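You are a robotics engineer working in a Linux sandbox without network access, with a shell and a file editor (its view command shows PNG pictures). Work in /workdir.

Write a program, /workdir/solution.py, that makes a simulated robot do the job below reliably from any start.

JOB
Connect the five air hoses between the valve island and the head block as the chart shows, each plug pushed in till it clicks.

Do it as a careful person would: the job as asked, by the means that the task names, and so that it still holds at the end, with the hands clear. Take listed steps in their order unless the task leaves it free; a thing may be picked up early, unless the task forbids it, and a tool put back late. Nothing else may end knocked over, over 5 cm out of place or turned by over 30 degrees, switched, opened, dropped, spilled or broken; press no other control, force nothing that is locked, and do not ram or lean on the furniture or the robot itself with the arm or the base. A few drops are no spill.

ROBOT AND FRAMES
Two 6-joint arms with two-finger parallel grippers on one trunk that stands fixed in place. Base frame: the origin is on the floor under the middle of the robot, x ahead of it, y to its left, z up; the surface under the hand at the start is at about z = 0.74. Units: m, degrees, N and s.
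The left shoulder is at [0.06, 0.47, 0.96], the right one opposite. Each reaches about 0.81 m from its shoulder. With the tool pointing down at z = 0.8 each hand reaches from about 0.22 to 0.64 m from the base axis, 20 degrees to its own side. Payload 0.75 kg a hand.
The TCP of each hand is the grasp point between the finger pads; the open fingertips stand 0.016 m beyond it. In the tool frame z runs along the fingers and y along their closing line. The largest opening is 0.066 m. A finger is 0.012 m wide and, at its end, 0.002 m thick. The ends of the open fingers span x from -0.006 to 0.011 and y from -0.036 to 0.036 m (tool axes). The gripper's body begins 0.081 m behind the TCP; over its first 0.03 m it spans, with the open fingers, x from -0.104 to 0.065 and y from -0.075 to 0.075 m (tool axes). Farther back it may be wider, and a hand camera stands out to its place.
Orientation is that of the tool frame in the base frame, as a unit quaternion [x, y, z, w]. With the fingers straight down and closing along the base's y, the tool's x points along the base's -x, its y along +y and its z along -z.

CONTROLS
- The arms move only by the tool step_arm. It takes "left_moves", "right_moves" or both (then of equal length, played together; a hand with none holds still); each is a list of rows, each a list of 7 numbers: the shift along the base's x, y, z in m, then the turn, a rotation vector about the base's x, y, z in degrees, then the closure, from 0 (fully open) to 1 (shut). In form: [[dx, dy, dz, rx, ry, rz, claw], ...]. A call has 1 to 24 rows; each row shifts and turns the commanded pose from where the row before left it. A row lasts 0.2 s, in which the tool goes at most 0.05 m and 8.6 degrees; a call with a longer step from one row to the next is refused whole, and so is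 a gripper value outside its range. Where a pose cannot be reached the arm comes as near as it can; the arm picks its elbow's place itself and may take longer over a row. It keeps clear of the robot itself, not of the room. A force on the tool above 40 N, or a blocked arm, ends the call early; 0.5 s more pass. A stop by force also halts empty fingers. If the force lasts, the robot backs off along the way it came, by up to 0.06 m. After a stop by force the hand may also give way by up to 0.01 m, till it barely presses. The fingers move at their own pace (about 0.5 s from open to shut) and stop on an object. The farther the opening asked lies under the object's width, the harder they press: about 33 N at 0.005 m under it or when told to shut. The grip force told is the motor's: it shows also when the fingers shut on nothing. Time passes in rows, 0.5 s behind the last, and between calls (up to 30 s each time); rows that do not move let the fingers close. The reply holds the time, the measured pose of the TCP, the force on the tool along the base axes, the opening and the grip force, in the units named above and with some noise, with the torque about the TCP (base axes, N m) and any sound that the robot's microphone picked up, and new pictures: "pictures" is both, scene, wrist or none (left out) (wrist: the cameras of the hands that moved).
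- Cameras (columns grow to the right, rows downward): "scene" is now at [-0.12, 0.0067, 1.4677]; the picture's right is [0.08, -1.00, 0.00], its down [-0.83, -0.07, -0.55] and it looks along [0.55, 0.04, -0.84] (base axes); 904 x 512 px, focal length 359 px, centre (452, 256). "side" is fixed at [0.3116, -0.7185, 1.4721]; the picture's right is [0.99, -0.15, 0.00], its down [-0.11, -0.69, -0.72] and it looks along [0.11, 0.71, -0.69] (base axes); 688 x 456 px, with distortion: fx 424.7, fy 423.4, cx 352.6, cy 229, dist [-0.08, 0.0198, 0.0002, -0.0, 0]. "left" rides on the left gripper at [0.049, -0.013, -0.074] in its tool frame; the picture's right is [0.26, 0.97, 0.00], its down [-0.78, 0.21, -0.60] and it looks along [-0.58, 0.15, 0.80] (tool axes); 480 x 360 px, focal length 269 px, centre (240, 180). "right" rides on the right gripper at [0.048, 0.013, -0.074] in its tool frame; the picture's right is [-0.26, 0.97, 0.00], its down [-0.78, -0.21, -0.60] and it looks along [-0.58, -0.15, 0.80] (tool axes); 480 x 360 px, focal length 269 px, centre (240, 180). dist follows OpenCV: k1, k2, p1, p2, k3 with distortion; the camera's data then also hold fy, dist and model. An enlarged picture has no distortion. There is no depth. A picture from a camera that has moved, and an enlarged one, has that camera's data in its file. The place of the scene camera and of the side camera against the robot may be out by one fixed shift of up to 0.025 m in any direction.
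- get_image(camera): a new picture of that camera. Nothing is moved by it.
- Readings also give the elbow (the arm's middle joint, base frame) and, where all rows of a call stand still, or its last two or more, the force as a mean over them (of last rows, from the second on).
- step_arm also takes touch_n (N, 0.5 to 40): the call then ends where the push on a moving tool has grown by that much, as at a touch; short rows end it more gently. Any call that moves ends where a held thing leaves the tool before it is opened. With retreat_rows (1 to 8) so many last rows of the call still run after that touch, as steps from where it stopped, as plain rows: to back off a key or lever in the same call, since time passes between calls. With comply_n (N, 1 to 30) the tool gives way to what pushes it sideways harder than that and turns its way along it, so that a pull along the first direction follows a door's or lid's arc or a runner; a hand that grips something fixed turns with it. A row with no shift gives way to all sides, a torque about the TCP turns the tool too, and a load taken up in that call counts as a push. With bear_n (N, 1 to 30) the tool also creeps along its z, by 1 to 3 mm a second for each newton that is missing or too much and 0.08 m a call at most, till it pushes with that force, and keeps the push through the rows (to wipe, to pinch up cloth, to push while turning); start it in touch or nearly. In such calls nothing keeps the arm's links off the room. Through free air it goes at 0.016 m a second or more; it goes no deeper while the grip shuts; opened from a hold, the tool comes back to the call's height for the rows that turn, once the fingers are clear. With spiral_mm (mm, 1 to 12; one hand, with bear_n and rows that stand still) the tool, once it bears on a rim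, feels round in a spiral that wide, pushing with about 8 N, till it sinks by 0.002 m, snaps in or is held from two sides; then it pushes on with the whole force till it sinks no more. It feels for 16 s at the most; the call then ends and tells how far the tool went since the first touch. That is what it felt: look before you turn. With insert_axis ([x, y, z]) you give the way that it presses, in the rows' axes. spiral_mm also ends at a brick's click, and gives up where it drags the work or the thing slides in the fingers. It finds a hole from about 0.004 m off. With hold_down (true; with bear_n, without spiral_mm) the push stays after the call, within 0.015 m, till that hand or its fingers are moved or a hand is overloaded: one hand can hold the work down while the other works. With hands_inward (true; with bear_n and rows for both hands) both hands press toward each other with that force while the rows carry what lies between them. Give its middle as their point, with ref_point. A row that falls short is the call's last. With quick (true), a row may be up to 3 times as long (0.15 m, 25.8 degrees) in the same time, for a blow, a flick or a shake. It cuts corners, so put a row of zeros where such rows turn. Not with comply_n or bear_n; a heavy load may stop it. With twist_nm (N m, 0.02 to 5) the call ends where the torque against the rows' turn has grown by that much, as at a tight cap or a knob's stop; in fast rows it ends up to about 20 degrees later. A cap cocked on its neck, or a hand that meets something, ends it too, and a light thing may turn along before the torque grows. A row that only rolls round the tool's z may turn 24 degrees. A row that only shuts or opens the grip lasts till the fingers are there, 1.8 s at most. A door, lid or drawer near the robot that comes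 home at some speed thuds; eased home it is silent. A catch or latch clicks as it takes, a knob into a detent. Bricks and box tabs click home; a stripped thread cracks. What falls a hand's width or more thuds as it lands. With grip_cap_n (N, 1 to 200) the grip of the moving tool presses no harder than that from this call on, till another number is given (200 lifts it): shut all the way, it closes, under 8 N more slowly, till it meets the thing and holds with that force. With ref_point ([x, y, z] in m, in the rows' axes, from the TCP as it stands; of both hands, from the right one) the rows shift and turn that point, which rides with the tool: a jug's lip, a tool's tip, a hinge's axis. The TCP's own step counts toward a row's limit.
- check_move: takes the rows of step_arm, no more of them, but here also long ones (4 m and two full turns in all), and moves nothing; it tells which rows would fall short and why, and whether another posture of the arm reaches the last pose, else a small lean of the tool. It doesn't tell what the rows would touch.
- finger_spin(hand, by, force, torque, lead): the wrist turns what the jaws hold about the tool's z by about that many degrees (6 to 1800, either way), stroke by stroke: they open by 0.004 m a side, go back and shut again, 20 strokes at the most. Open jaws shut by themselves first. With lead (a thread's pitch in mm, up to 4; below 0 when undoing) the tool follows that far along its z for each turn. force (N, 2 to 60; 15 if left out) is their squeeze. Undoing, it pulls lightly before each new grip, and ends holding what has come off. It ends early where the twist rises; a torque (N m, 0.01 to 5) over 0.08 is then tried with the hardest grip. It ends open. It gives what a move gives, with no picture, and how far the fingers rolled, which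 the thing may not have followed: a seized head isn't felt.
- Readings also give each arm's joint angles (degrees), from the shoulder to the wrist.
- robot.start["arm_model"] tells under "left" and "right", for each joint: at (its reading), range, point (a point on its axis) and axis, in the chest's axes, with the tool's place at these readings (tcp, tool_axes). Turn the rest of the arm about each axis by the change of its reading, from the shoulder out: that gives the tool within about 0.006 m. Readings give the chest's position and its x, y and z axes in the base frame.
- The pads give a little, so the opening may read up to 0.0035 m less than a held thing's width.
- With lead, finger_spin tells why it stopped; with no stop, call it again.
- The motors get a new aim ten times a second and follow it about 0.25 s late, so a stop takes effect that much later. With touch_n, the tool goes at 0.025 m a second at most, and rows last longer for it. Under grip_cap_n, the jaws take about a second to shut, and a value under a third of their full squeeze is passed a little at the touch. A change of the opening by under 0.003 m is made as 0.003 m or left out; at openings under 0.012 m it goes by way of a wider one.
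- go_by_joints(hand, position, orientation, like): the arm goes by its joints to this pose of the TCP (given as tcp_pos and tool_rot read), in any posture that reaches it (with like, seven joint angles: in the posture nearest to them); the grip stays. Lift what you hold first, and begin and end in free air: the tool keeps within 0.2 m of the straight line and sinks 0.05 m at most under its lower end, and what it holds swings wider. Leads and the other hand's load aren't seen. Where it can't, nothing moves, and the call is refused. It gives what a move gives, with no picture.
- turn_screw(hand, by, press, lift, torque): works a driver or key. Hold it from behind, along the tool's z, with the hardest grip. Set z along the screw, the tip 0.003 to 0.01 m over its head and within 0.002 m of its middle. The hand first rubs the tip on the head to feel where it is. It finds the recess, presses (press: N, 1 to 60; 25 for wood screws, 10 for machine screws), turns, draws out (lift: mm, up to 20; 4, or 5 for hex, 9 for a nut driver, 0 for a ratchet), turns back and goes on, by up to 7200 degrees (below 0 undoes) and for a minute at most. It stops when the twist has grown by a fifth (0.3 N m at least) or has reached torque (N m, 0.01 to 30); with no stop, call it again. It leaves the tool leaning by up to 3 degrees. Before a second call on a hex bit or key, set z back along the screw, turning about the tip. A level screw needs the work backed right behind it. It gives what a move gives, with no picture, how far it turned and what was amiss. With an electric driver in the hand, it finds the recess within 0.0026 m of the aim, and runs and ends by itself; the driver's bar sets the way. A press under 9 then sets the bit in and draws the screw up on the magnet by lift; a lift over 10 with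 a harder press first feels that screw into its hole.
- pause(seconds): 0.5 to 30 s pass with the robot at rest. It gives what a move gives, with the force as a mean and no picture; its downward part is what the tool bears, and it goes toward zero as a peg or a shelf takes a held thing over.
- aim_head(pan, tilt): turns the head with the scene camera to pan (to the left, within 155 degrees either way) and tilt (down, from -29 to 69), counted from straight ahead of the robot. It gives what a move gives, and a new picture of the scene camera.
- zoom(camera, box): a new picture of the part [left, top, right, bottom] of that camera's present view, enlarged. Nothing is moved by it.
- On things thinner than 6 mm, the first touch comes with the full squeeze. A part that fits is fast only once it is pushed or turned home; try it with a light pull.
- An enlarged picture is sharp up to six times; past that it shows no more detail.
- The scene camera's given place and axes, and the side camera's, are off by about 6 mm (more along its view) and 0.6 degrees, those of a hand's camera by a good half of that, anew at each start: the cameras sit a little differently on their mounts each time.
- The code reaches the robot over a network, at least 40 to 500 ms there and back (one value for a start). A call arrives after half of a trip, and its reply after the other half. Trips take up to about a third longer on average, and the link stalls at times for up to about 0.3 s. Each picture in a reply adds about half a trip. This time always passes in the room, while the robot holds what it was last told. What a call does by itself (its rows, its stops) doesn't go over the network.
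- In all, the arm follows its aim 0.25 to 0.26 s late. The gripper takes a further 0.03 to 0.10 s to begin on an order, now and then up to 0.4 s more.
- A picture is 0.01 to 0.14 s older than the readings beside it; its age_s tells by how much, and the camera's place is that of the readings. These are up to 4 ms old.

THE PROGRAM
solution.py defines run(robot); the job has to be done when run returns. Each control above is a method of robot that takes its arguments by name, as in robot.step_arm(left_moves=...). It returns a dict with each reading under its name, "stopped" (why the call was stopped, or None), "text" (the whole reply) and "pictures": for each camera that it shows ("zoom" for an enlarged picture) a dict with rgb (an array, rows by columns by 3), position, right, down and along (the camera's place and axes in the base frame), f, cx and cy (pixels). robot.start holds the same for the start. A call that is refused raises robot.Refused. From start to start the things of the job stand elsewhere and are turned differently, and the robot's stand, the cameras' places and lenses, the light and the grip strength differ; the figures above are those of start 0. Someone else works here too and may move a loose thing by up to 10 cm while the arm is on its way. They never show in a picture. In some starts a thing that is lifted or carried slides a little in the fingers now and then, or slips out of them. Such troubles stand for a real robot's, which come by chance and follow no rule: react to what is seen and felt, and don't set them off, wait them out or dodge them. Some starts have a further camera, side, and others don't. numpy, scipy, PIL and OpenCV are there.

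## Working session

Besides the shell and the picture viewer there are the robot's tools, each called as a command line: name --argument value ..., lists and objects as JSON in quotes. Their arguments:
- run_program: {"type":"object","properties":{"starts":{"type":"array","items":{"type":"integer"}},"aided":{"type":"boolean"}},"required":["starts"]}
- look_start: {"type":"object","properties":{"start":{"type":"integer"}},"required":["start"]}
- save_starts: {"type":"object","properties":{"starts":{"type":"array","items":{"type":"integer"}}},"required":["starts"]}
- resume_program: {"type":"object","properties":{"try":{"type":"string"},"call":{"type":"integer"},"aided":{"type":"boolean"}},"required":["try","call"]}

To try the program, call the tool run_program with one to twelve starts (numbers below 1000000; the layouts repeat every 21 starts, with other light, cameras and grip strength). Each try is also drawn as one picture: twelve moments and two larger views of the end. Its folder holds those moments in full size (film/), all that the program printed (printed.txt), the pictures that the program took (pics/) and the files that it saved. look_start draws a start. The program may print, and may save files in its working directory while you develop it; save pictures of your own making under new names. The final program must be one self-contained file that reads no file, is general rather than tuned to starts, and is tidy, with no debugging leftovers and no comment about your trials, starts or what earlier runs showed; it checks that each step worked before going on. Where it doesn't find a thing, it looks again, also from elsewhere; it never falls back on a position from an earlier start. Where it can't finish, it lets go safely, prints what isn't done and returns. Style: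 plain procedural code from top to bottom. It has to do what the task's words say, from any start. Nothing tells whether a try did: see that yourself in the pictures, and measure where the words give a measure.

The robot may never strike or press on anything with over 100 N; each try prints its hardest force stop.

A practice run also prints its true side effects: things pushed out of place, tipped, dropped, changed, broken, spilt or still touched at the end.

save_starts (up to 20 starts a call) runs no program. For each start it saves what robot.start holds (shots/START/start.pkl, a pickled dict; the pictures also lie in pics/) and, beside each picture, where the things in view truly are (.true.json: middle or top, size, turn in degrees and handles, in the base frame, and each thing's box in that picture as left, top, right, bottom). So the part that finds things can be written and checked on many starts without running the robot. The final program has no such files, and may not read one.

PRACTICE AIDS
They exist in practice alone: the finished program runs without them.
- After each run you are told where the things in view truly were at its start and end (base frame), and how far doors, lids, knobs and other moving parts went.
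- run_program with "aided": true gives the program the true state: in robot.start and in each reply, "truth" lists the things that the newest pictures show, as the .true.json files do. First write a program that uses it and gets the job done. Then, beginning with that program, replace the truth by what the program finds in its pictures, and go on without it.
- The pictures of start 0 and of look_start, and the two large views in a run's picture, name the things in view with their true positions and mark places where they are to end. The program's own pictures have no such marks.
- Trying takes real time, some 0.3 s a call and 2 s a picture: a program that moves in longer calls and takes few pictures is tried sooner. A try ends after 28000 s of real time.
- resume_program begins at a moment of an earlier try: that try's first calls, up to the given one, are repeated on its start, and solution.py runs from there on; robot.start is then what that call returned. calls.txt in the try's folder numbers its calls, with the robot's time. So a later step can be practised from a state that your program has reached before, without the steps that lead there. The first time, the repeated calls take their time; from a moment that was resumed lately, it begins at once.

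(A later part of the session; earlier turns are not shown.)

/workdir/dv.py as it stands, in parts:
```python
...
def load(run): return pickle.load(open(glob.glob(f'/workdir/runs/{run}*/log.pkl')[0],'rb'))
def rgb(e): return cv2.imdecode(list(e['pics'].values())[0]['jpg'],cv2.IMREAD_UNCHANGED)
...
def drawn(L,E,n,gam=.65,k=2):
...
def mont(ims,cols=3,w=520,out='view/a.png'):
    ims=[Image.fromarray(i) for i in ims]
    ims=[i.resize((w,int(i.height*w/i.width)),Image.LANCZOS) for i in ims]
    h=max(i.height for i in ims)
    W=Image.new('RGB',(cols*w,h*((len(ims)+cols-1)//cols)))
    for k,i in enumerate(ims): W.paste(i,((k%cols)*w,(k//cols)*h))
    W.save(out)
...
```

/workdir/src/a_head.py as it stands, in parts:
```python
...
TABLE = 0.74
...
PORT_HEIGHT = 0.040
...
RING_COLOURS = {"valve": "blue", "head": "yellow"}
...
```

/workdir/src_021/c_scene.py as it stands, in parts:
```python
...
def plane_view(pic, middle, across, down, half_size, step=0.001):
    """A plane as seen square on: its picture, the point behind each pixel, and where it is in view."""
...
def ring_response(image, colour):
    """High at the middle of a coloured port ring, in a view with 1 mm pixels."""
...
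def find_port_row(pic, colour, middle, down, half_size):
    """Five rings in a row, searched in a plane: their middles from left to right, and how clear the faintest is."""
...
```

run_program --starts '[134,135,136,137,138,139,140,141,142,143,144,164]'

```text
start 134: the program ran to its end; ended at 1099 s after 648 calls; force stops 0; side effects: none; picture: runs/032_start134/film.png
truly, at the start (base frame, m): red hose middle [0.334, -0.103, 0.743]; red plug middle [0.317, 0.153, 0.747], turned 3.0 degrees; red plug middle [0.347, -0.36, 0.747], turned 3.0 degrees; blue hose middle [0.508, -0.011, 0.743]; blue plug middle [0.523, 0.246, 0.747], turned -3.0 degrees; blue plug middle [0.495, -0.268, 0.747], turned -3.0 degrees; yellow hose middle [0.241, -0.048, 0.743]; yellow plug middle [0.24, 0.209, 0.747], turned 0.0 degrees; yellow plug middle [0.241, -0.305, 0.747], turned 0.0 degrees; green hose middle [0.395, -0.047, 0.743]; green plug middle [0.391, 0.21, 0.747], turned 1.0 degrees; green plug middle [0.398, -0.304, 0.747], turned 1.0 degrees; black hose middle [0.286, -0.034, 0.743]; black plug middle [0.288, 0.223, 0.747], turned -1.0 degrees; black plug middle [0.28, -0.291, 0.747], turned -1.0 degrees
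truly, at the end (base frame, m): red hose middle [0.414, 0.014, 0.761]; red plug middle [0.52, 0.176, 0.78], turned -90.0 degrees; red plug middle [0.52, -0.11, 0.78], turned 89.0 degrees; blue hose middle [0.418, -0.012, 0.761]; blue plug middle [0.52, 0.134, 0.78], turned -90.0 degrees; blue plug middle [0.52, -0.068, 0.78], turned 89.0 degrees; yellow hose middle [0.415, -0.07, 0.757]; yellow plug middle [0.52, 0.092, 0.78], turned -91.0 degrees; yellow plug middle [0.52, -0.236, 0.78], turned 90.0 degrees; green hose middle [0.396, -0.031, 0.759]; green plug middle [0.52, 0.05, 0.78], turned -90.0 degrees; green plug middle [0.52, -0.152, 0.78], turned 89.0 degrees; black hose middle [0.4, -0.063, 0.76]; black plug middle [0.52, 0.008, 0.78], turned -90.0 degrees; black plug middle [0.52, -0.194, 0.78], turned 89.0 degrees; cube seat middle [0.505, -0.465, 0.753], turned -90.0 degrees
All five hoses are connected.
ends 10 t 1098.5 real 2124 cpu 248

start 135: the program ran to its end; ended at 1463 s after 816 calls; force stops 0; side effects: none; picture: runs/032_start135/film.png
truly, at the start (base frame, m): red hose middle [0.342, -0.022, 0.743]; red plug middle [0.344, 0.235, 0.747], turned -1.0 degrees; red plug middle [0.335, -0.279, 0.747], turned -1.0 degrees; blue hose middle [0.479, -0.042, 0.743]; blue plug middle [0.498, 0.214, 0.747], turned -4.0 degrees; blue plug middle [0.463, -0.298, 0.747], turned -4.0 degrees; yellow hose middle [0.229, -0.1, 0.743]; yellow plug middle [0.218, 0.156, 0.747], turned 3.0 degrees; yellow plug middle [0.24, -0.357, 0.747], turned 3.0 degrees; green hose middle [0.408, 0.032, 0.743]; green plug middle [0.428, 0.288, 0.747], turned -5.0 degrees; green plug middle [0.387, -0.224, 0.747], turned -5.0 degrees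; black hose middle [0.289, 0.034, 0.743]; black plug middle [0.304, 0.29, 0.747], turned -4.0 degrees; black plug middle [0.268, -0.222, 0.747], turned -4.0 degrees; splitter cube middle [0.505, -0.39, 0.752], turned -90.0 degrees
truly, at the end (base frame, m): red hose middle [0.408, 0.032, 0.76]; red plug middle [0.52, 0.176, 0.78], turned -90.0 degrees; red plug middle [0.52, -0.11, 0.78], turned 91.0 degrees; blue hose middle [0.395, 0.021, 0.76]; blue plug middle [0.52, 0.134, 0.78], turned -90.0 degrees; blue plug middle [0.52, -0.068, 0.78], turned 90.0 degrees; yellow hose middle [0.416, -0.056, 0.758]; yellow plug middle [0.52, 0.092, 0.78], turned -92.0 degrees; yellow plug middle [0.52, -0.236, 0.78], turned 89.0 degrees; green hose middle [0.4, -0.035, 0.759]; green plug middle [0.52, 0.05, 0.78], turned -90.0 degrees; green plug middle [0.52, -0.152, 0.78], turned -90.0 degrees; black hose middle [0.397, -0.091, 0.758]; black plug middle [0.52, 0.008, 0.78], turned -90.0 degrees; black plug middle [0.52, -0.194, 0.78], turned 91.0 degrees; cube seat middle [0.505, -0.465, 0.753], turned -90.0 degrees
All five hoses are connected.
ends 10 t 1463.3 real 2504 cpu 290

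start 136: the program ran to its end; ended at 1351 s after 774 calls; force stops 0; side effects: none; picture: runs/032_start136/film.png
truly, at the start (base frame, m): red hose middle [0.381, -0.08, 0.746]; red plug middle [0.347, 0.173, 0.747], turned 178.0 degrees; red plug middle [0.438, -0.331, 0.747], turned 10.0 degrees; blue hose middle [0.489, 0.015, 0.743]; blue plug middle [0.482, 0.272, 0.747], turned 2.0 degrees; blue plug middle [0.498, -0.242, 0.747], turned 2.0 degrees; yellow hose middle [0.224, 0.064, 0.743]; yellow plug middle [0.228, 0.321, 0.747], turned -1.0 degrees; yellow plug middle [0.22, -0.192, 0.747], turned -1.0 degrees; green hose middle [0.415, -0.036, 0.743]; green plug middle [0.473, 0.21, 0.747], turned -8.0 degrees; green plug middle [0.356, -0.282, 0.747], turned -4.0 degrees; black hose middle [0.387, 0.03, 0.744]; black plug middle [0.426, 0.282, 0.747], turned 1.0 degrees; black plug middle [0.324, -0.219, 0.747], turned -10.0 degrees
truly, at the end (base frame, m): red hose middle [0.407, 0.076, 0.757]; red plug middle [0.52, 0.226, 0.78], turned -90.0 degrees; red plug middle [0.52, -0.06, 0.78], turned 90.0 degrees; blue hose middle [0.4, 0.053, 0.764]; blue plug middle [0.52, 0.184, 0.78], turned -90.0 degrees; blue plug middle [0.52, -0.018, 0.78], turned 88.0 degrees; yellow hose middle [0.414, -0.021, 0.761]; yellow plug middle [0.52, 0.142, 0.78], turned -89.0 degrees; yellow plug middle [0.52, -0.186, 0.78], turned 88.0 degrees; green hose middle [0.421, 0.04, 0.762]; green plug middle [0.52, 0.1, 0.78], turned 89.0 degrees; green plug middle [0.52, -0.102, 0.78], turned 90.0 degrees; black hose middle [0.401, -0.02, 0.76]; black plug middle [0.52, 0.058, 0.78], turned -90.0 degrees; black plug middle [0.52,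 -0.144, 0.78], turned -89.0 degrees; cube seat middle [0.505, -0.415, 0.753], turned -90.0 degrees
All five hoses are connected.
ends 10 t 1350.5 real 2570 cpu 322

start 137: the program ran to its end; ended at 1377 s after 672 calls; force stops 0; side effects: none; picture: runs/032_start137/film.png
truly, at the start (base frame, m): red hose middle [0.331, -0.104, 0.744]; red plug middle [0.361, 0.149, 0.747], turned -23.0 degrees; red plug middle [0.321, -0.361, 0.747], turned -2.0 degrees; blue hose middle [0.486, -0.055, 0.743]; blue plug middle [0.491, 0.202, 0.747], turned -1.0 degrees; blue plug middle [0.484, -0.312, 0.747], turned -1.0 degrees; yellow hose middle [0.249, -0.137, 0.743]; yellow plug middle [0.22, 0.118, 0.747], turned 6.0 degrees; yellow plug middle [0.278, -0.392, 0.747], turned 6.0 degrees; green hose middle [0.392, -0.104, 0.743]; green plug middle [0.406, 0.153, 0.747], turned -3.0 degrees; green plug middle [0.377, -0.361, 0.747], turned -3.0 degrees; black hose middle [0.343, 0.004, 0.743]; black plug middle [0.325, 0.26, 0.747], turned 1.0 degrees; black plug middle [0.357, -0.253, 0.747], turned 3.0 degrees; splitter cube middle [0.505, -0.39, 0.752], turned -90.0 degrees
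truly, at the end (base frame, m): red hose middle [0.405, 0.027, 0.761]; red plug middle [0.52, 0.176, 0.78], turned -90.0 degrees; red plug middle [0.52, -0.11, 0.78], turned 88.0 degrees; blue hose middle [0.422, -0.021, 0.763]; blue plug middle [0.52, 0.134, 0.78], turned -90.0 degrees; blue plug middle [0.52, -0.068, 0.78], turned 90.0 degrees; yellow hose middle [0.416, -0.069, 0.755]; yellow plug middle [0.52, 0.092, 0.78], turned -90.0 degrees; yellow plug middle [0.52, -0.236, 0.78], turned 92.0 degrees; green hose middle [0.398, -0.064, 0.761]; green plug middle [0.52, 0.05, 0.78], turned -90.0 degrees; green plug middle [0.52, -0.152, 0.78], turned 91.0 degrees; black hose middle [0.4, -0.062, 0.761]; black plug middle [0.52, 0.008, 0.78], turned -90.0 degrees; black plug middle [0.52, -0.194, 0.78], turned -89.0 degrees; cube seat middle [0.505, -0.465, 0.753], turned -90.0 degrees
All five hoses are connected.
ends 10 t 1376.8 real 2410 cpu 253

start 138: the program ran to its end; ended at 1302 s after 667 calls; force stops 0; side effects: none; picture: runs/032_start138/film.png
truly, at the start (base frame, m): red hose middle [0.374, -0.125, 0.744]; red plug middle [0.303, 0.119, 0.747], turned 26.0 degrees; red plug middle [0.41, -0.38, 0.747], turned 7.0 degrees; blue hose middle [0.502, 0.021, 0.743]; blue plug middle [0.518, 0.277, 0.747], turned -3.0 degrees; blue plug middle [0.489, -0.236, 0.747], turned -3.0 degrees; yellow hose middle [0.243, -0.1, 0.743]; yellow plug middle [0.264, 0.156, 0.747], turned -5.0 degrees; yellow plug middle [0.221, -0.356, 0.747], turned -5.0 degrees; green hose middle [0.474, -0.041, 0.743]; green plug middle [0.47, 0.216, 0.747], turned 1.0 degrees; green plug middle [0.478, -0.298, 0.747], turned 1.0 degrees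; black hose middle [0.338, -0.024, 0.743]; black plug middle [0.357, 0.233, 0.747], turned -4.0 degrees; black plug middle [0.314, -0.279, 0.747], turned -5.0 degrees; splitter cube middle [0.505, -0.39, 0.752], turned -90.0 degrees
truly, at the end (base frame, m): red hose middle [0.412, 0.008, 0.764]; red plug middle [0.52, 0.176, 0.78], turned -90.0 degrees; red plug middle [0.52, -0.11, 0.78], turned 89.0 degrees; blue hose middle [0.404, 0.006, 0.763]; blue plug middle [0.52, 0.134, 0.78], turned -90.0 degrees; blue plug middle [0.52, -0.068, 0.78], turned 91.0 degrees; yellow hose middle [0.411, -0.07, 0.769]; yellow plug middle [0.52, 0.092, 0.78], turned -92.0 degrees; yellow plug middle [0.52, -0.236, 0.78], turned 88.0 degrees; green hose middle [0.403, -0.04, 0.76]; green plug middle [0.52, 0.05, 0.78], turned -90.0 degrees; green plug middle [0.52, -0.152, 0.78], turned -89.0 degrees; black hose middle [0.404, -0.06, 0.762]; black plug middle [0.52, 0.008, 0.78], turned -89.0 degrees; black plug middle [0.52, -0.194, 0.78], turned -90.0 degrees; cube seat middle [0.505, -0.465, 0.753], turned -90.0 degrees
All five hoses are connected.
ends 10 t 1302.0 real 2354 cpu 267

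start 139: the program ran to its end; ended at 1393 s after 730 calls; force stops 0; side effects: none; picture: runs/032_start139/film.png
truly, at the start (base frame, m): red hose middle [0.342, -0.003, 0.743]; red plug middle [0.337, 0.254, 0.747], turned 1.0 degrees; red plug middle [0.343, -0.26, 0.747], turned 1.0 degrees; blue hose middle [0.501, -0.016, 0.743]; blue plug middle [0.531, 0.239, 0.747], turned -6.0 degrees; blue plug middle [0.474, -0.272, 0.747], turned -6.0 degrees; yellow hose middle [0.221, 0.023, 0.743]; yellow plug middle [0.221, 0.28, 0.747], turned 0.0 degrees; yellow plug middle [0.222, -0.234, 0.747], turned 0.0 degrees; green hose middle [0.445, -0.126, 0.743]; green plug middle [0.45, 0.131, 0.747], turned -1.0 degrees; green plug middle [0.439, -0.383, 0.747], turned -1.0 degrees; black hose middle [0.422, -0.022, 0.743]; black plug middle [0.43, 0.235, 0.747], turned -2.0 degrees; black plug middle [0.41, -0.279, 0.747], turned -2.0 degrees; splitter cube middle [0.505, -0.39, 0.752], turned -90.0 degrees
truly, at the end (base frame, m): red hose middle [0.405, 0.031, 0.759]; red plug middle [0.52, 0.176, 0.78], turned -90.0 degrees; red plug middle [0.52, -0.11, 0.78], turned 89.0 degrees; blue hose middle [0.393, 0.031, 0.759]; blue plug middle [0.52, 0.134, 0.78], turned -90.0 degrees; blue plug middle [0.52, -0.068, 0.78], turned 90.0 degrees; yellow hose middle [0.411, -0.07, 0.768]; yellow plug middle [0.52, 0.092, 0.78], turned -90.0 degrees; yellow plug middle [0.52, -0.236, 0.78], turned -89.0 degrees; green hose middle [0.394, -0.056, 0.758]; green plug middle [0.52, 0.05, 0.78], turned -91.0 degrees; green plug middle [0.52, -0.152, 0.78], turned 90.0 degrees; black hose middle [0.404, -0.07, 0.76]; black plug middle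 [0.52, 0.008, 0.78], turned -91.0 degrees; black plug middle [0.52, -0.194, 0.78], turned -90.0 degrees; cube seat middle [0.505, -0.465, 0.753], turned -90.0 degrees
All five hoses are connected.
ends 10 t 1393.0 real 2404 cpu 286

start 140: the program ran to its end; ended at 1623 s after 754 calls; force stops 1, the hardest at 40 N; side effects: none; picture: runs/032_start140/film.png
truly, at the start (base frame, m): red hose middle [0.354, -0.094, 0.746]; red plug middle [0.331, 0.161, 0.747], turned 0.0 degrees; red plug middle [0.402, -0.346, 0.747], turned -167.0 degrees; blue hose middle [0.484, 0.003, 0.743]; blue plug middle [0.495, 0.259, 0.747], turned -2.0 degrees; blue plug middle [0.476, -0.254, 0.747], turned -2.0 degrees; yellow hose middle [0.215, 0.012, 0.743]; yellow plug middle [0.214, -0.245, 0.747], turned 0.0 degrees; green hose middle [0.429, -0.109, 0.743]; green plug middle [0.465, 0.145, 0.747], turned -9.0 degrees; green plug middle [0.363, -0.356, 0.747], turned -22.0 degrees; black hose middle [0.354, -0.022, 0.743]; black plug middle [0.353, 0.235, 0.747], turned 2.0 degrees; black plug middle [0.362, -0.279, 0.747], turned 2.0 degrees; splitter cube middle [0.505, -0.39, 0.752], turned -90.0 degrees; laser clip middle [0.585, -0.39, 0.754], turned -90.0 degrees
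truly, at the end (base frame, m): red hose middle [0.41, 0.013, 0.764]; red plug middle [0.52, 0.176, 0.78], turned -91.0 degrees; red plug middle [0.52, -0.11, 0.78], turned 90.0 degrees; blue hose middle [0.402, 0.02, 0.758]; blue plug middle [0.52, 0.134, 0.78], turned -90.0 degrees; blue plug middle [0.52, -0.068, 0.78], turned -90.0 degrees; yellow hose middle [0.411, -0.071, 0.766]; yellow plug middle [0.52, 0.092, 0.78], turned -91.0 degrees; yellow plug middle [0.52, -0.236, 0.78], turned 88.0 degrees; green hose middle [0.408, -0.039, 0.761]; green plug middle [0.52, 0.05, 0.78], turned -90.0 degrees; green plug middle [0.52, -0.152, 0.78], turned 89.0 degrees; black hose middle [0.398, -0.075, 0.76]; black plug middle [0.52, 0.008, 0.78], turned -90.0 degrees; black plug middle [0.52, -0.194, 0.78], turned -90.0 degrees; cube seat middle [0.505, -0.465, 0.753], turned -90.0 degrees
All five hoses are connected.
ends 10 t 1622.3 real 2655 cpu 293

start 141: the program ran to its end; ended at 1257 s after 690 calls; force stops 0; side effects: none; picture: runs/032_start141/film.png
truly, at the start (base frame, m): red hose middle [0.346, 0.003, 0.743]; red plug middle [0.341, 0.26, 0.747], turned 1.0 degrees; red plug middle [0.347, -0.254, 0.747], turned 1.0 degrees; blue hose middle [0.473, 0.01, 0.743]; blue plug middle [0.502, 0.265, 0.747], turned -6.0 degrees; blue plug middle [0.448, -0.246, 0.747], turned -6.0 degrees; yellow hose middle [0.283, -0.089, 0.743]; yellow plug middle [0.236, 0.163, 0.747], turned 11.0 degrees; yellow plug middle [0.334, -0.341, 0.747], turned 10.0 degrees; green hose middle [0.424, -0.067, 0.743]; green plug middle [0.462, 0.187, 0.747], turned -9.0 degrees; green plug middle [0.385, -0.321, 0.747], turned -9.0 degrees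; black hose middle [0.281, 0.055, 0.744]; black plug middle [0.248, 0.309, 0.747], turned 6.0 degrees; black plug middle [0.29, -0.2, 0.747], turned -9.0 degrees; splitter cube middle [0.505, -0.34, 0.752], turned -90.0 degrees
truly, at the end (base frame, m): red hose middle [0.414, 0.059, 0.759]; red plug middle [0.52, 0.226, 0.78], turned -91.0 degrees; red plug middle [0.52, -0.06, 0.78], turned 90.0 degrees; blue hose middle [0.393, 0.075, 0.759]; blue plug middle [0.52, 0.184, 0.78], turned -89.0 degrees; blue plug middle [0.52, -0.018, 0.78], turned 91.0 degrees; yellow hose middle [0.415, -0.017, 0.765]; yellow plug middle [0.52, 0.142, 0.78], turned 92.0 degrees; yellow plug middle [0.52, -0.186, 0.78], turned 90.0 degrees; green hose middle [0.399, 0.026, 0.758]; green plug middle [0.52, 0.1, 0.78], turned -89.0 degrees; green plug middle [0.52, -0.102, 0.78], turned 90.0 degrees; black hose middle [0.402, -0.011, 0.761]; black plug middle [0.52, 0.058, 0.78], turned -91.0 degrees; black plug middle [0.52, -0.144, 0.78], turned 91.0 degrees; cube seat middle [0.505, -0.415, 0.753], turned -90.0 degrees
All five hoses are connected.
ends 10 t 1256.7 real 2363 cpu 276

start 142: the program ran to its end; ended at 1129 s after 591 calls; force stops 0; side effects: none; picture: runs/032_start142/film.png
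truly, at the start (base frame, m): red hose middle [0.338, 0.031, 0.743]; red plug middle [0.329, 0.288, 0.747], turned 2.0 degrees; red plug middle [0.344, -0.226, 0.747], turned 2.0 degrees; blue hose middle [0.481, 0.044, 0.743]; blue plug middle [0.508, 0.3, 0.747], turned -6.0 degrees; blue plug middle [0.456, -0.212, 0.747], turned -6.0 degrees; yellow hose middle [0.242, 0.061, 0.743]; yellow plug middle [0.241, 0.318, 0.747], turned 0.0 degrees; yellow plug middle [0.242, -0.196, 0.747], turned 0.0 degrees; green hose middle [0.401, -0.013, 0.743]; green plug middle [0.407, 0.244, 0.747], turned -1.0 degrees; green plug middle [0.395, -0.27, 0.747], turned -1.0 degrees; black hose middle [0.32, -0.06, 0.743]; black plug middle [0.311, 0.197, 0.747], turned 2.0 degrees; black plug middle [0.325, -0.317, 0.747], turned 2.0 degrees; splitter cube middle [0.505, -0.34, 0.752], turned -90.0 degrees
truly, at the end (base frame, m): red hose middle [0.405, 0.076, 0.764]; red plug middle [0.52, 0.226, 0.78], turned -91.0 degrees; red plug middle [0.52, -0.06, 0.78], turned 89.0 degrees; blue hose middle [0.396, 0.069, 0.758]; blue plug middle [0.52, 0.184, 0.78], turned -90.0 degrees; blue plug middle [0.52, -0.018, 0.78], turned 88.0 degrees; yellow hose middle [0.414, -0.02, 0.762]; yellow plug middle [0.52, 0.142, 0.78], turned -90.0 degrees; yellow plug middle [0.52, -0.186, 0.78], turned 89.0 degrees; green hose middle [0.395, -0.001, 0.76]; green plug middle [0.52, 0.1, 0.78], turned -91.0 degrees; green plug middle [0.52, -0.102, 0.78], turned 89.0 degrees; black hose middle [0.407, -0.005, 0.767]; black plug middle [0.52, 0.058, 0.78], turned -91.0 degrees; black plug middle [0.52, -0.144, 0.78], turned 90.0 degrees; cube seat middle [0.505, -0.415, 0.753], turned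 -90.0 degrees
All five hoses are connected.
ends 10 t 1128.9 real 1905 cpu 213

start 143: the program ran to its end; ended at 1350 s after 748 calls; force stops 0; side effects: none; picture: runs/032_start143/film.png
truly, at the start (base frame, m): red hose middle [0.276, 0.086, 0.744]; red plug middle [0.301, 0.34, 0.747], turned -4.0 degrees; red plug middle [0.197, -0.154, 0.747], turned -32.0 degrees; blue hose middle [0.437, 0.038, 0.743]; blue plug middle [0.451, 0.294, 0.747], turned -3.0 degrees; blue plug middle [0.427, -0.219, 0.747], turned -3.0 degrees; yellow hose middle [0.249, -0.042, 0.743]; yellow plug middle [0.221, 0.214, 0.747], turned 6.0 degrees; yellow plug middle [0.276, -0.297, 0.747], turned 5.0 degrees; green hose middle [0.493, 0.061, 0.743]; green plug middle [0.503, 0.318, 0.747], turned -2.0 degrees; green plug middle [0.483, -0.196, 0.747], turned -2.0 degrees; black hose middle [0.357, 0.081, 0.743]; black plug middle [0.351, 0.338, 0.747], turned 1.0 degrees; black plug middle [0.359, -0.176, 0.747], turned 1.0 degrees
truly, at the end (base frame, m): red hose middle [0.407, 0.07, 0.764]; red plug middle [0.52, 0.226, 0.78], turned -90.0 degrees; red plug middle [0.52, -0.06, 0.78], turned -90.0 degrees; blue hose middle [0.41, 0.045, 0.759]; blue plug middle [0.52, 0.184, 0.78], turned -90.0 degrees; blue plug middle [0.52, -0.018, 0.78], turned 88.0 degrees; yellow hose middle [0.413, -0.017, 0.766]; yellow plug middle [0.52, 0.142, 0.78], turned -92.0 degrees; yellow plug middle [0.52, -0.186, 0.78], turned 90.0 degrees; green hose middle [0.402, 0.024, 0.757]; green plug middle [0.52, 0.1, 0.78], turned -89.0 degrees; green plug middle [0.52, -0.102, 0.78], turned 90.0 degrees; black hose middle [0.409, -0.003, 0.762];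 black plug middle [0.52, 0.058, 0.78], turned -90.0 degrees; black plug middle [0.52, -0.144, 0.78], turned -89.0 degrees; cube seat middle [0.505, -0.415, 0.753], turned -90.0 degrees
All five hoses are connected.
ends 10 t 1350.1 real 2438 cpu 270

start 144: the program ran to its end; ended at 1043 s after 618 calls; force stops 0; side effects: none; picture: runs/032_start144/film.png
truly, at the start (base frame, m): red hose middle [0.341, -0.014, 0.743]; red plug middle [0.338, 0.243, 0.747], turned 0.0 degrees; red plug middle [0.34, -0.271, 0.747], turned 0.0 degrees; blue hose middle [0.477, -0.077, 0.743]; blue plug middle [0.435, 0.177, 0.747], turned 10.0 degrees; blue plug middle [0.522, -0.33, 0.747], turned 10.0 degrees; yellow hose middle [0.244, -0.125, 0.743]; yellow plug middle [0.23, 0.132, 0.747], turned 3.0 degrees; yellow plug middle [0.257, -0.382, 0.747], turned 3.0 degrees; green hose middle [0.404, -0.039, 0.743]; green plug middle [0.375, 0.216, 0.747], turned 6.0 degrees; green plug middle [0.432, -0.295, 0.747], turned 6.0 degrees; black hose middle [0.277, -0.033, 0.743]; black plug middle [0.278, 0.224, 0.747], turned -1.0 degrees; black plug middle [0.271, -0.29, 0.747], turned -1.0 degrees; splitter cube middle [0.505, -0.39, 0.752], turned -90.0 degrees
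truly, at the end (base frame, m): red hose middle [0.405, 0.028, 0.764]; red plug middle [0.52, 0.176, 0.78], turned -92.0 degrees; red plug middle [0.52, -0.11, 0.78], turned 88.0 degrees; blue hose middle [0.399, 0.005, 0.758]; blue plug middle [0.52, 0.134, 0.78], turned -88.0 degrees; blue plug middle [0.52, -0.068, 0.78], turned 91.0 degrees; yellow hose middle [0.415, -0.069, 0.758]; yellow plug middle [0.52, 0.092, 0.78], turned -91.0 degrees; yellow plug middle [0.52, -0.236, 0.78], turned 90.0 degrees; green hose middle [0.402, -0.045, 0.759]; green plug middle [0.52, 0.05, 0.78], turned -89.0 degrees; green plug middle [0.52, -0.152, 0.78], turned -90.0 degrees; black hose middle [0.396, -0.072, 0.761]; black plug middle [0.52, 0.008, 0.78], turned -90.0 degrees; black plug middle [0.52, -0.194, 0.78], turned -89.0 degrees; cube seat middle [0.505, -0.465, 0.753], turned -90.0 degrees
All five hoses are connected.
ends 10 t 1042.7 real 1876 cpu 237

start 164: the program ran to its end; ended at 82 s after 57 calls; force stops 0; side effects: none; picture: runs/032_start164/film.png
truly, at the start (base frame, m): red hose middle [0.276, 0.086, 0.744]; red plug middle [0.301, 0.34, 0.747], turned -4.0 degrees; red plug middle [0.197, -0.154, 0.747], turned -32.0 degrees; blue hose middle [0.437, 0.038, 0.743]; blue plug middle [0.451, 0.294, 0.747], turned -3.0 degrees; blue plug middle [0.427, -0.219, 0.747], turned -3.0 degrees; yellow hose middle [0.249, -0.042, 0.743]; yellow plug middle [0.221, 0.214, 0.747], turned 6.0 degrees; yellow plug middle [0.276, -0.297, 0.747], turned 5.0 degrees; green hose middle [0.493, 0.061, 0.743]; green plug middle [0.503, 0.318, 0.747], turned -2.0 degrees; green plug middle [0.483, -0.195, 0.747], turned -2.0 degrees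; black hose middle [0.357, 0.081, 0.743]; black plug middle [0.351, 0.338, 0.747], turned 1.0 degrees; black plug middle [0.359, -0.176, 0.747], turned 1.0 degrees; splitter cube middle [0.505, -0.34, 0.752], turned -90.0 degrees
truly, at the end (base frame, m): red hose middle [0.276, 0.086, 0.744]; red plug middle [0.301, 0.34, 0.747], turned -4.0 degrees; red plug middle [0.197, -0.154, 0.747], turned -32.0 degrees; blue hose middle [0.437, 0.038, 0.743]; blue plug middle [0.451, 0.294, 0.747], turned -3.0 degrees; blue plug middle [0.427, -0.219, 0.747], turned -3.0 degrees; yellow hose middle [0.249, -0.042, 0.743]; yellow plug middle [0.221, 0.214, 0.747], turned 6.0 degrees; yellow plug middle [0.276, -0.297, 0.747], turned 5.0 degrees; green hose middle [0.493, 0.061, 0.743]; green plug middle [0.503, 0.318, 0.747], turned -2.0 degrees; green plug middle [0.483, -0.195, 0.747], turned -2.0 degrees; black hose middle [0.357, 0.081, 0.743]; black plug middle [0.351, 0.338, 0.747], turned 1.0 degrees; black plug middle [0.359, -0.176, 0.747], turned 1.0 degrees; cube seat middle [0.505, -0.415, 0.753], turned -90.0 degrees
Not done: the chart or the ports could not be made out, so no hose is connected.
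ends 0 t 82.2 real 101 cpu 9
```

```bash
cd /workdir && cut -c1-260 runs/032_start164/trace.txt; python3 - <<'E'
from dv import *
L,E=load('032_start164')
ns=[e['n'] for e in L if e['pics'] and e['n']>0];print(ns)
mont([drawn(L,E,n) for n in ns[-12:]],4,390)
E
for s in 134 135 136 137 138 139 140 141 142 143 144; do python3 tr.py 032_start$s | grep -v " ok "; done | cut -c1-250
```

```text
   3    3.7 mount left [-0.445 -1.573 -3.431] 2.339343674480915
   5    6.2 mount left [-0.475 -1.576 -3.463] 2.4663951992988586
   7    8.7 mount left [-0.456 -1.576 -3.529] 2.3673491179943085
  11   15.7 mount right [ 2.375  2.984 -1.886] 2.575429603457451
  13   18.1 mount right [ 2.372  2.984 -1.894] 2.6081662476062775
  15   20.6 mount right [ 2.369  3.066 -1.615] 2.3700260892510414
  20   29.4 {'red': {'valve': 0, 'head': 1}, 'blue': {'valve': 1, 'head': 0}, 'yellow': {'valve': 2, 'head': 4}, 'green': {'valve': 3, 'head': 2}, 'black': {'valve': 4, 'head': 3}}
  22   33.3 face left 0.04 0.16 [0.529 0.143 0.771] [ 1.352 -2.467  1.743]
  28   40.7 face left 0.05 0.55 [0.521 0.145 0.774] [ 2.414 -2.118 -1.529]
  30   43.8  ring 1.0 [2.533 0.606 2.963] [ 2.388 -1.624 -2.421]
  32   46.1  ring 1.0 [-1.067 -0.782 -0.702] [ 2.403 -2.052 -2.198]
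  34   48.4  ring 1.0 [-0.131 -0.538 -0.147] [ 2.418 -2.356 -1.779]
  36   50.6  ring 1.0 [-0.52  -0.561 -0.343] [ 2.429 -2.559 -1.426]
  38   52.9  ring 1.0 [-0.419 -0.898 -0.112] [ 2.439 -2.972 -1.342]
[3, 5, 7, 11, 13, 15, 17, 18, 19, 20, 22, 24, 26, 28, 30, 32, 34, 36, 38, 42, 44, 46, 48, 50, 52, 54, 56]
== 032_start134
49 t60 e10 g(bluR 0.49,-0.27 y-90 180/22/0)... w12.9 LAY
70 t107 e10 g(bluL 0.52,0.21 y78 0/0/-32).. g(bluL 0.52,0.21 y78 )
79 t134 e10 DRAG(blue 0.519 0.214 0.747 'left',   0.487, 0.12 , 0.747 ) w3.0 LAY
== 032_start135
52 t79 e10 g(yelL 0.23,0.17 y90 20/22/12).. g(yelL 0.22,0.16 y86 0/0/24)... w13.8 LAY
119 t203 e9 g(bluL 0.49,0.22 y90 10/0/-12).. g(bluL 0.50,0.21 y82 0/0/-24)... w13.8 LAY
153 t281 e8 DRAG(yellow 0.329 0.064 0.747 'left',   0.327, 0.04 , 0.747 ) w3.0 LAY
181 t324 e9 g(bluR 0.47,-0.25 y-72 0/22/12).. g(bluR 0.49,-0.26 y-61 20/22/12). g(bluR 0.47,-0.23 y-70 10/22/0). C0.26
198 t364 e9 DRAG(blue 0.466 -0.247 0.747 'right',   0.455, -0.237, 0.747 ) w13.8 LAY
225 t411 e9 g(blaR 0.26,-0.23 y-108 0/22/0). g(blaR 0.27,-0.23 y-90 0/22/0)... w13.1 h(3,12 t21) h(3,11 t20) lined snap19 DONE
== 032_start136
52 t73 e10 g(greL 0.47,0.21 y78 0/22/-12).. l.94 w12.7 h(3,17 t27) LAY
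121 t201 e9 g(yelR 0.21,-0.20 y-102 0/10/-24)... w13.6 LAY
263 t456 e6 g(greL 0.53,0.26 y-132 20/22/12). g(greL 0.53,0.24 y104 )
270 t480 e6 DRAG(green 0.532 0.26 0.747 'left',   0.449, 0.161, 0.747 ) w2.8 LAY
301 t536 e6 g(greL 0.51,0.25 y114 180/22/0). g(greL 0.51,0.25 y89 180/10/0).. g(greL 0.51,0.24 y95 180/22/12).. g(greL 0.50,0.21 y-83 )
320 t583 e6 DRAG(green 0.507 0.25 0.747 'left',   0.392, 0.196, 0.747 ) w3.4 LAY
390 t701 e5 g(bluR 0.50,-0.26 y-90 0/0/0).. g(bluR 0.49,-0.25 y-93 180/10/0).. l.99 w12.7 LAY
499 t906 e3 g(bluL 0.39,0.23 y102 0/22/0)... w12.7 h(2,16 t21) LAY
602 t1089 e1 g(greL 0.36,0.26 y168 20/22/0)... w13.0 h(0,13 t18) lined snap19 DONE A2.0
== 032_start137
56 t103 e10 g(bluL 0.49,0.21 y90 0/0/-18).. l1.07 w13.4 LAY
165 t337 e8 g(greL 0.40,0.15 y90 0/22/0). C0.4
293 t622 e5 DRAG(green 0.401 0.131 0.747 'left',   0.402, 0.091, 0.747 ) w3.5 LAY
360 t764 e4 g(bluR 0.48,-0.26 y-54 10/22/12)... w12.5 h(2,20 t22) LAY
== 032_start138
52 t88 e10 g(bluR 0.49,-0.23 y-90 20/22/12)... w12.5 h(2,21 t21) LAY
120 t232 e9 g(yelR 0.24,-0.36 y-90 -10/22/-12).. g(yelR 0.23,-0.36 y-88 0/0/-24).. l1.07 w12.5 LAY
187 t366 e8 g(bluL 0.51,0.24 y78 10/0/-12).. g(bluL 0.51,0.23 y79 180/22/6)... w12.5 LAY
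256 t516 e7 g(blaR 0.30,-0.26 y-108 0/22/0). g(blaR 0.32,-0.27 y-88 0/22/0)... w12.5 h(4,11 t23) lined snap16 DONE
== 032_start139
61 t97 e10 g(bluR 0.47,-0.28 y-90 0/22/12).. g(bluR 0.47,-0.28 y-99 10/22/12)... w13.3 h(5,15 t24) LAY
94 t168 e10 g(bluL 0.51,0.14 y72 0/22/-24)... w13.3 LAY
168 t322 e9 g(yelL 0.21,0.27 y90 0/0/32)... w13.3 LAY
191 t374 e9 g(yelR 0.21,-0.26 y-84 0/0/-32)... w13.0 LAY
373 t736 e5 g(bluR 0.39,-0.28 y-84 0/22/0)... w13.0 h(2,12 t18) h(2,12 t14) LAY
== 032_start140
55 t106 e10 g(bluR 0.47,-0.26 y-90 10/22/12)... w12.8 h(2,15 t22) h(2,16 t21) LAY
136 t294 e9 g(bluR 0.39,-0.08 y12 0/22/0)... w12.8 h(3,12 t22) lined <STOP stopped in row 3 (right hand):> miss LAY
190 t413 e9 g(yelL 0.22,0.28 y90 0/0/24)... w13.6 LAY
213 t471 e9 g(yelR 0.22,-0.25 y-90 0/0/-24)... w13.6 LAY
315 t699 e7 g(bluL 0.53,0.25 y60 0/0/-12).. g(bluL 0.54,0.24 y58 180/22/6)... w12.8 LAY
== 032_start141
49 t65 e10 g(bluL 0.50,0.26 y84 180/22/0)... w12.9 LAY
70 t113 e10 g(blaL 0.25,0.31 y102 0/22/6).. g(blaL 0.24,0.31 y99 0/22/12)... w13.1 h(2,16 t26) LAY
259 t476 e6 g(yelL 0.24,0.16 y102 0/22/12).. g(yelL 0.23,0.16 y103 10/22/12)... w12.9 h(1,19 t19) LAY
326 t611 e5 g(yelL 0.31,0.15 y66 0/22/0).
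455 t865 e2 DRAG(yellow 0.321 0.162 0.747 'left',   0.316, 0.121, 0.747 ) w2.8 LAY
== 032_start142
== 032_start143
59 t94 e10 g(greR 0.48,-0.21 y-90 0/22/12).. g(greR 0.48,-0.22 y-99 20/22/12)... w13.0 h(3,15 t22) h(3,15 t21) h(3,15 t22) lined snap25 DONE
119 t209 e8 DRAG(red 0.094 -0.083 0.747 'right',   0.235, -0.097, 0.747 ) w2.9 LAY
153 t271 e9 g(greL 0.51,0.28 y72 0/0/-24). l1.09 l.93 w13.7 LAY
177 t324 e9 g(yelL 0.21,0.19 y96 0/10/24)... w13.7 LAY
318 t592 e6 g(yelR 0.28,-0.33 y-78 0/22/0)... w13.0 h(3,11 t23) h(4,11 t15) LAY
443 t832 e4 g(yelR 0.44,-0.28 y-60 0/22/0)... w12.8 h(4,11 t22) lined snap22 DONE A1.5
582 t1083 e1 g(yelL 0.30,0.21 y102 0/22/0)... w12.8 h(3,11 t22) h(3,11 t18) lined snap16 DONE A1.3
== 032_start144
133 t213 e8 g(bluR 0.51,-0.27 y-72 168/22/0)... w12.8 LAY
154 t259 e8 g(yelR 0.25,-0.29 y-96 0/22/-6)... w0.0
```

View /workdir/view/a.png

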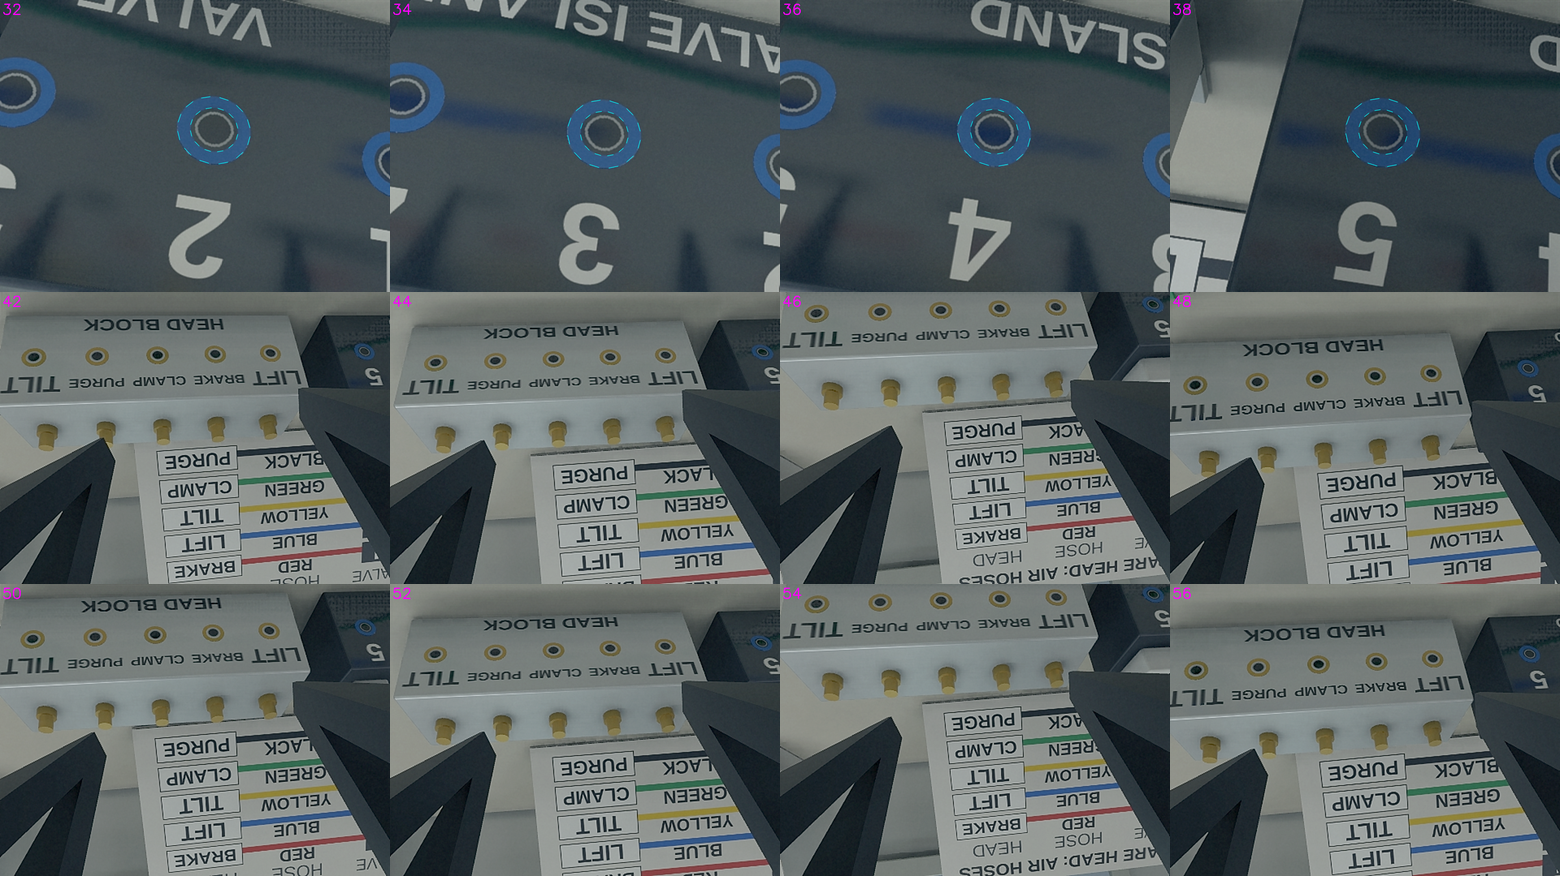

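```bash
cd /workdir && cat src/e_fit.py | sed -n 1,200p | grep -n "def \|\"\"\"" ; python3 - <<'E'
from dv import *
L,E=load('032_start164')
pic={**L[18]['pics']['zoom'],'rgb':rgb(L[18])}
mid=np.array([0.55,0,TABLE+PORT_HEIGHT])
rows={b:find_port_row(pic,c,mid,X,(0.36,0.08)) for b,c in RING_COLOURS.items()}
print(rows)
ims=[]
for n,b in ((22,'valve'),(28,'valve'),(42,'head'),(44,'head'),(46,'head'),(48,'head')):
    p={**L[n]['pics']['zoom'],'rgb':rgb(L[n])};m=rows[b][0].mean(0)
    print(n,p['position'],[round(find_port_row(p,RING_COLOURS[b],m+dx*X,-Z,(.16,.08))[1],3) for dx in (-.03,-.02,-.01,0,.01,.02,.03)])
    im,pts,iv=plane_view(p,m,-Y,-Z,(.16,.08));r=ring_response(im,RING_COLOURS[b])
    ims+=[im.clip(0,255).astype('uint8'),np.dstack([(r*1500).clip(0,255).astype('uint8')]*3)]
mont(ims,4,390)
E
```

```text
5:def edge_strength(pic, image, edges, gap):
6:    """How much the image changes across each edge, within so many pixels of it."""
15:def outline_score(pic, outline, place, frame):
16:    """How clear a model's edges are in a picture."""
22:def fit_outline(pic, outline, place, frame, shifts, turns, first_gap):
23:    """Move a model till its edges lie on the picture's: its place, its frame and how clear the edges are.
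26:    """
49:def view_shifts(pic, place, across, deep):
50:    """Shifts of a thing across the line of sight and along it."""
54:def round_x(along, radius, angle):
59:def edge_model(*groups):
60:    """Edges and their weights, from groups of starts, ends and weights."""
66:def plug_outline(eye):
67:    """The edges of a plug that show from eye: the eight-sided body, the ferrule behind it and the stem."""
88:def finger_outline(_eye):
89:    """The edges of the wide open fingers, in the tool's frame."""
98:def find_ring(pic, colour, place, frame, reach):
99:    """The middle of the port ring within reach of place, on the plane of the face, and how clear it is."""
107:def ring_sights(pic, chroma, place, frame, window):
108:    """Lines of sight to points on a ring's outer and inner edge, each looked for within a window, and their radii."""
125:def fit_rings(pic, colour, place, frame, offsets, doubt):
126:    """Fit rings at these offsets along a face: the face's place and frame, and the share of their edges that fit.
129:    """
140:        def misses(step):
147:        def costs(step):
{'valve': (array([[0.558, 0.221, 0.78 ],
       [0.558, 0.178, 0.78 ],
       [0.558, 0.135, 0.78 ],
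       [0.559, 0.092, 0.78 ],
       [0.559, 0.049, 0.78 ]]), 0.31793439388275146), 'head': (array([[ 0.559, -0.03 ,  0.78 ],
       [ 0.559, -0.073,  0.78 ],
       [ 0.559, -0.116,  0.78 ],
       [ 0.559, -0.159,  0.78 ],
       [ 0.56 , -0.202,  0.78 ]]), 0.1819593459367752)}
22 [0.377 0.136 0.932] [0.348, 0.237, 0.108, 0.043, 0.041, 0.0, 0.0]
28 [0.349 0.131 0.947] [0.333, 0.249, 0.14, 0.044, 0.0, 0.0, 0.0]
42 [ 0.375 -0.116  0.934] [0.223, 0.103, 0.0, 0.033, 0.0, 0.0, 0.0]
44 [ 0.383 -0.113  0.955] [0.134, 0.0, 0.028, 0.0, 0.0, 0.0, 0.0]
46 [ 0.399 -0.113  0.945] [0.13, 0.033, 0.0, 0.0, 0.0, 0.018, 0.017]
48 [ 0.35  -0.116  0.944] [0.251, 0.167, 0.069, 0.0, 0.0, 0.0, 0.0]
```

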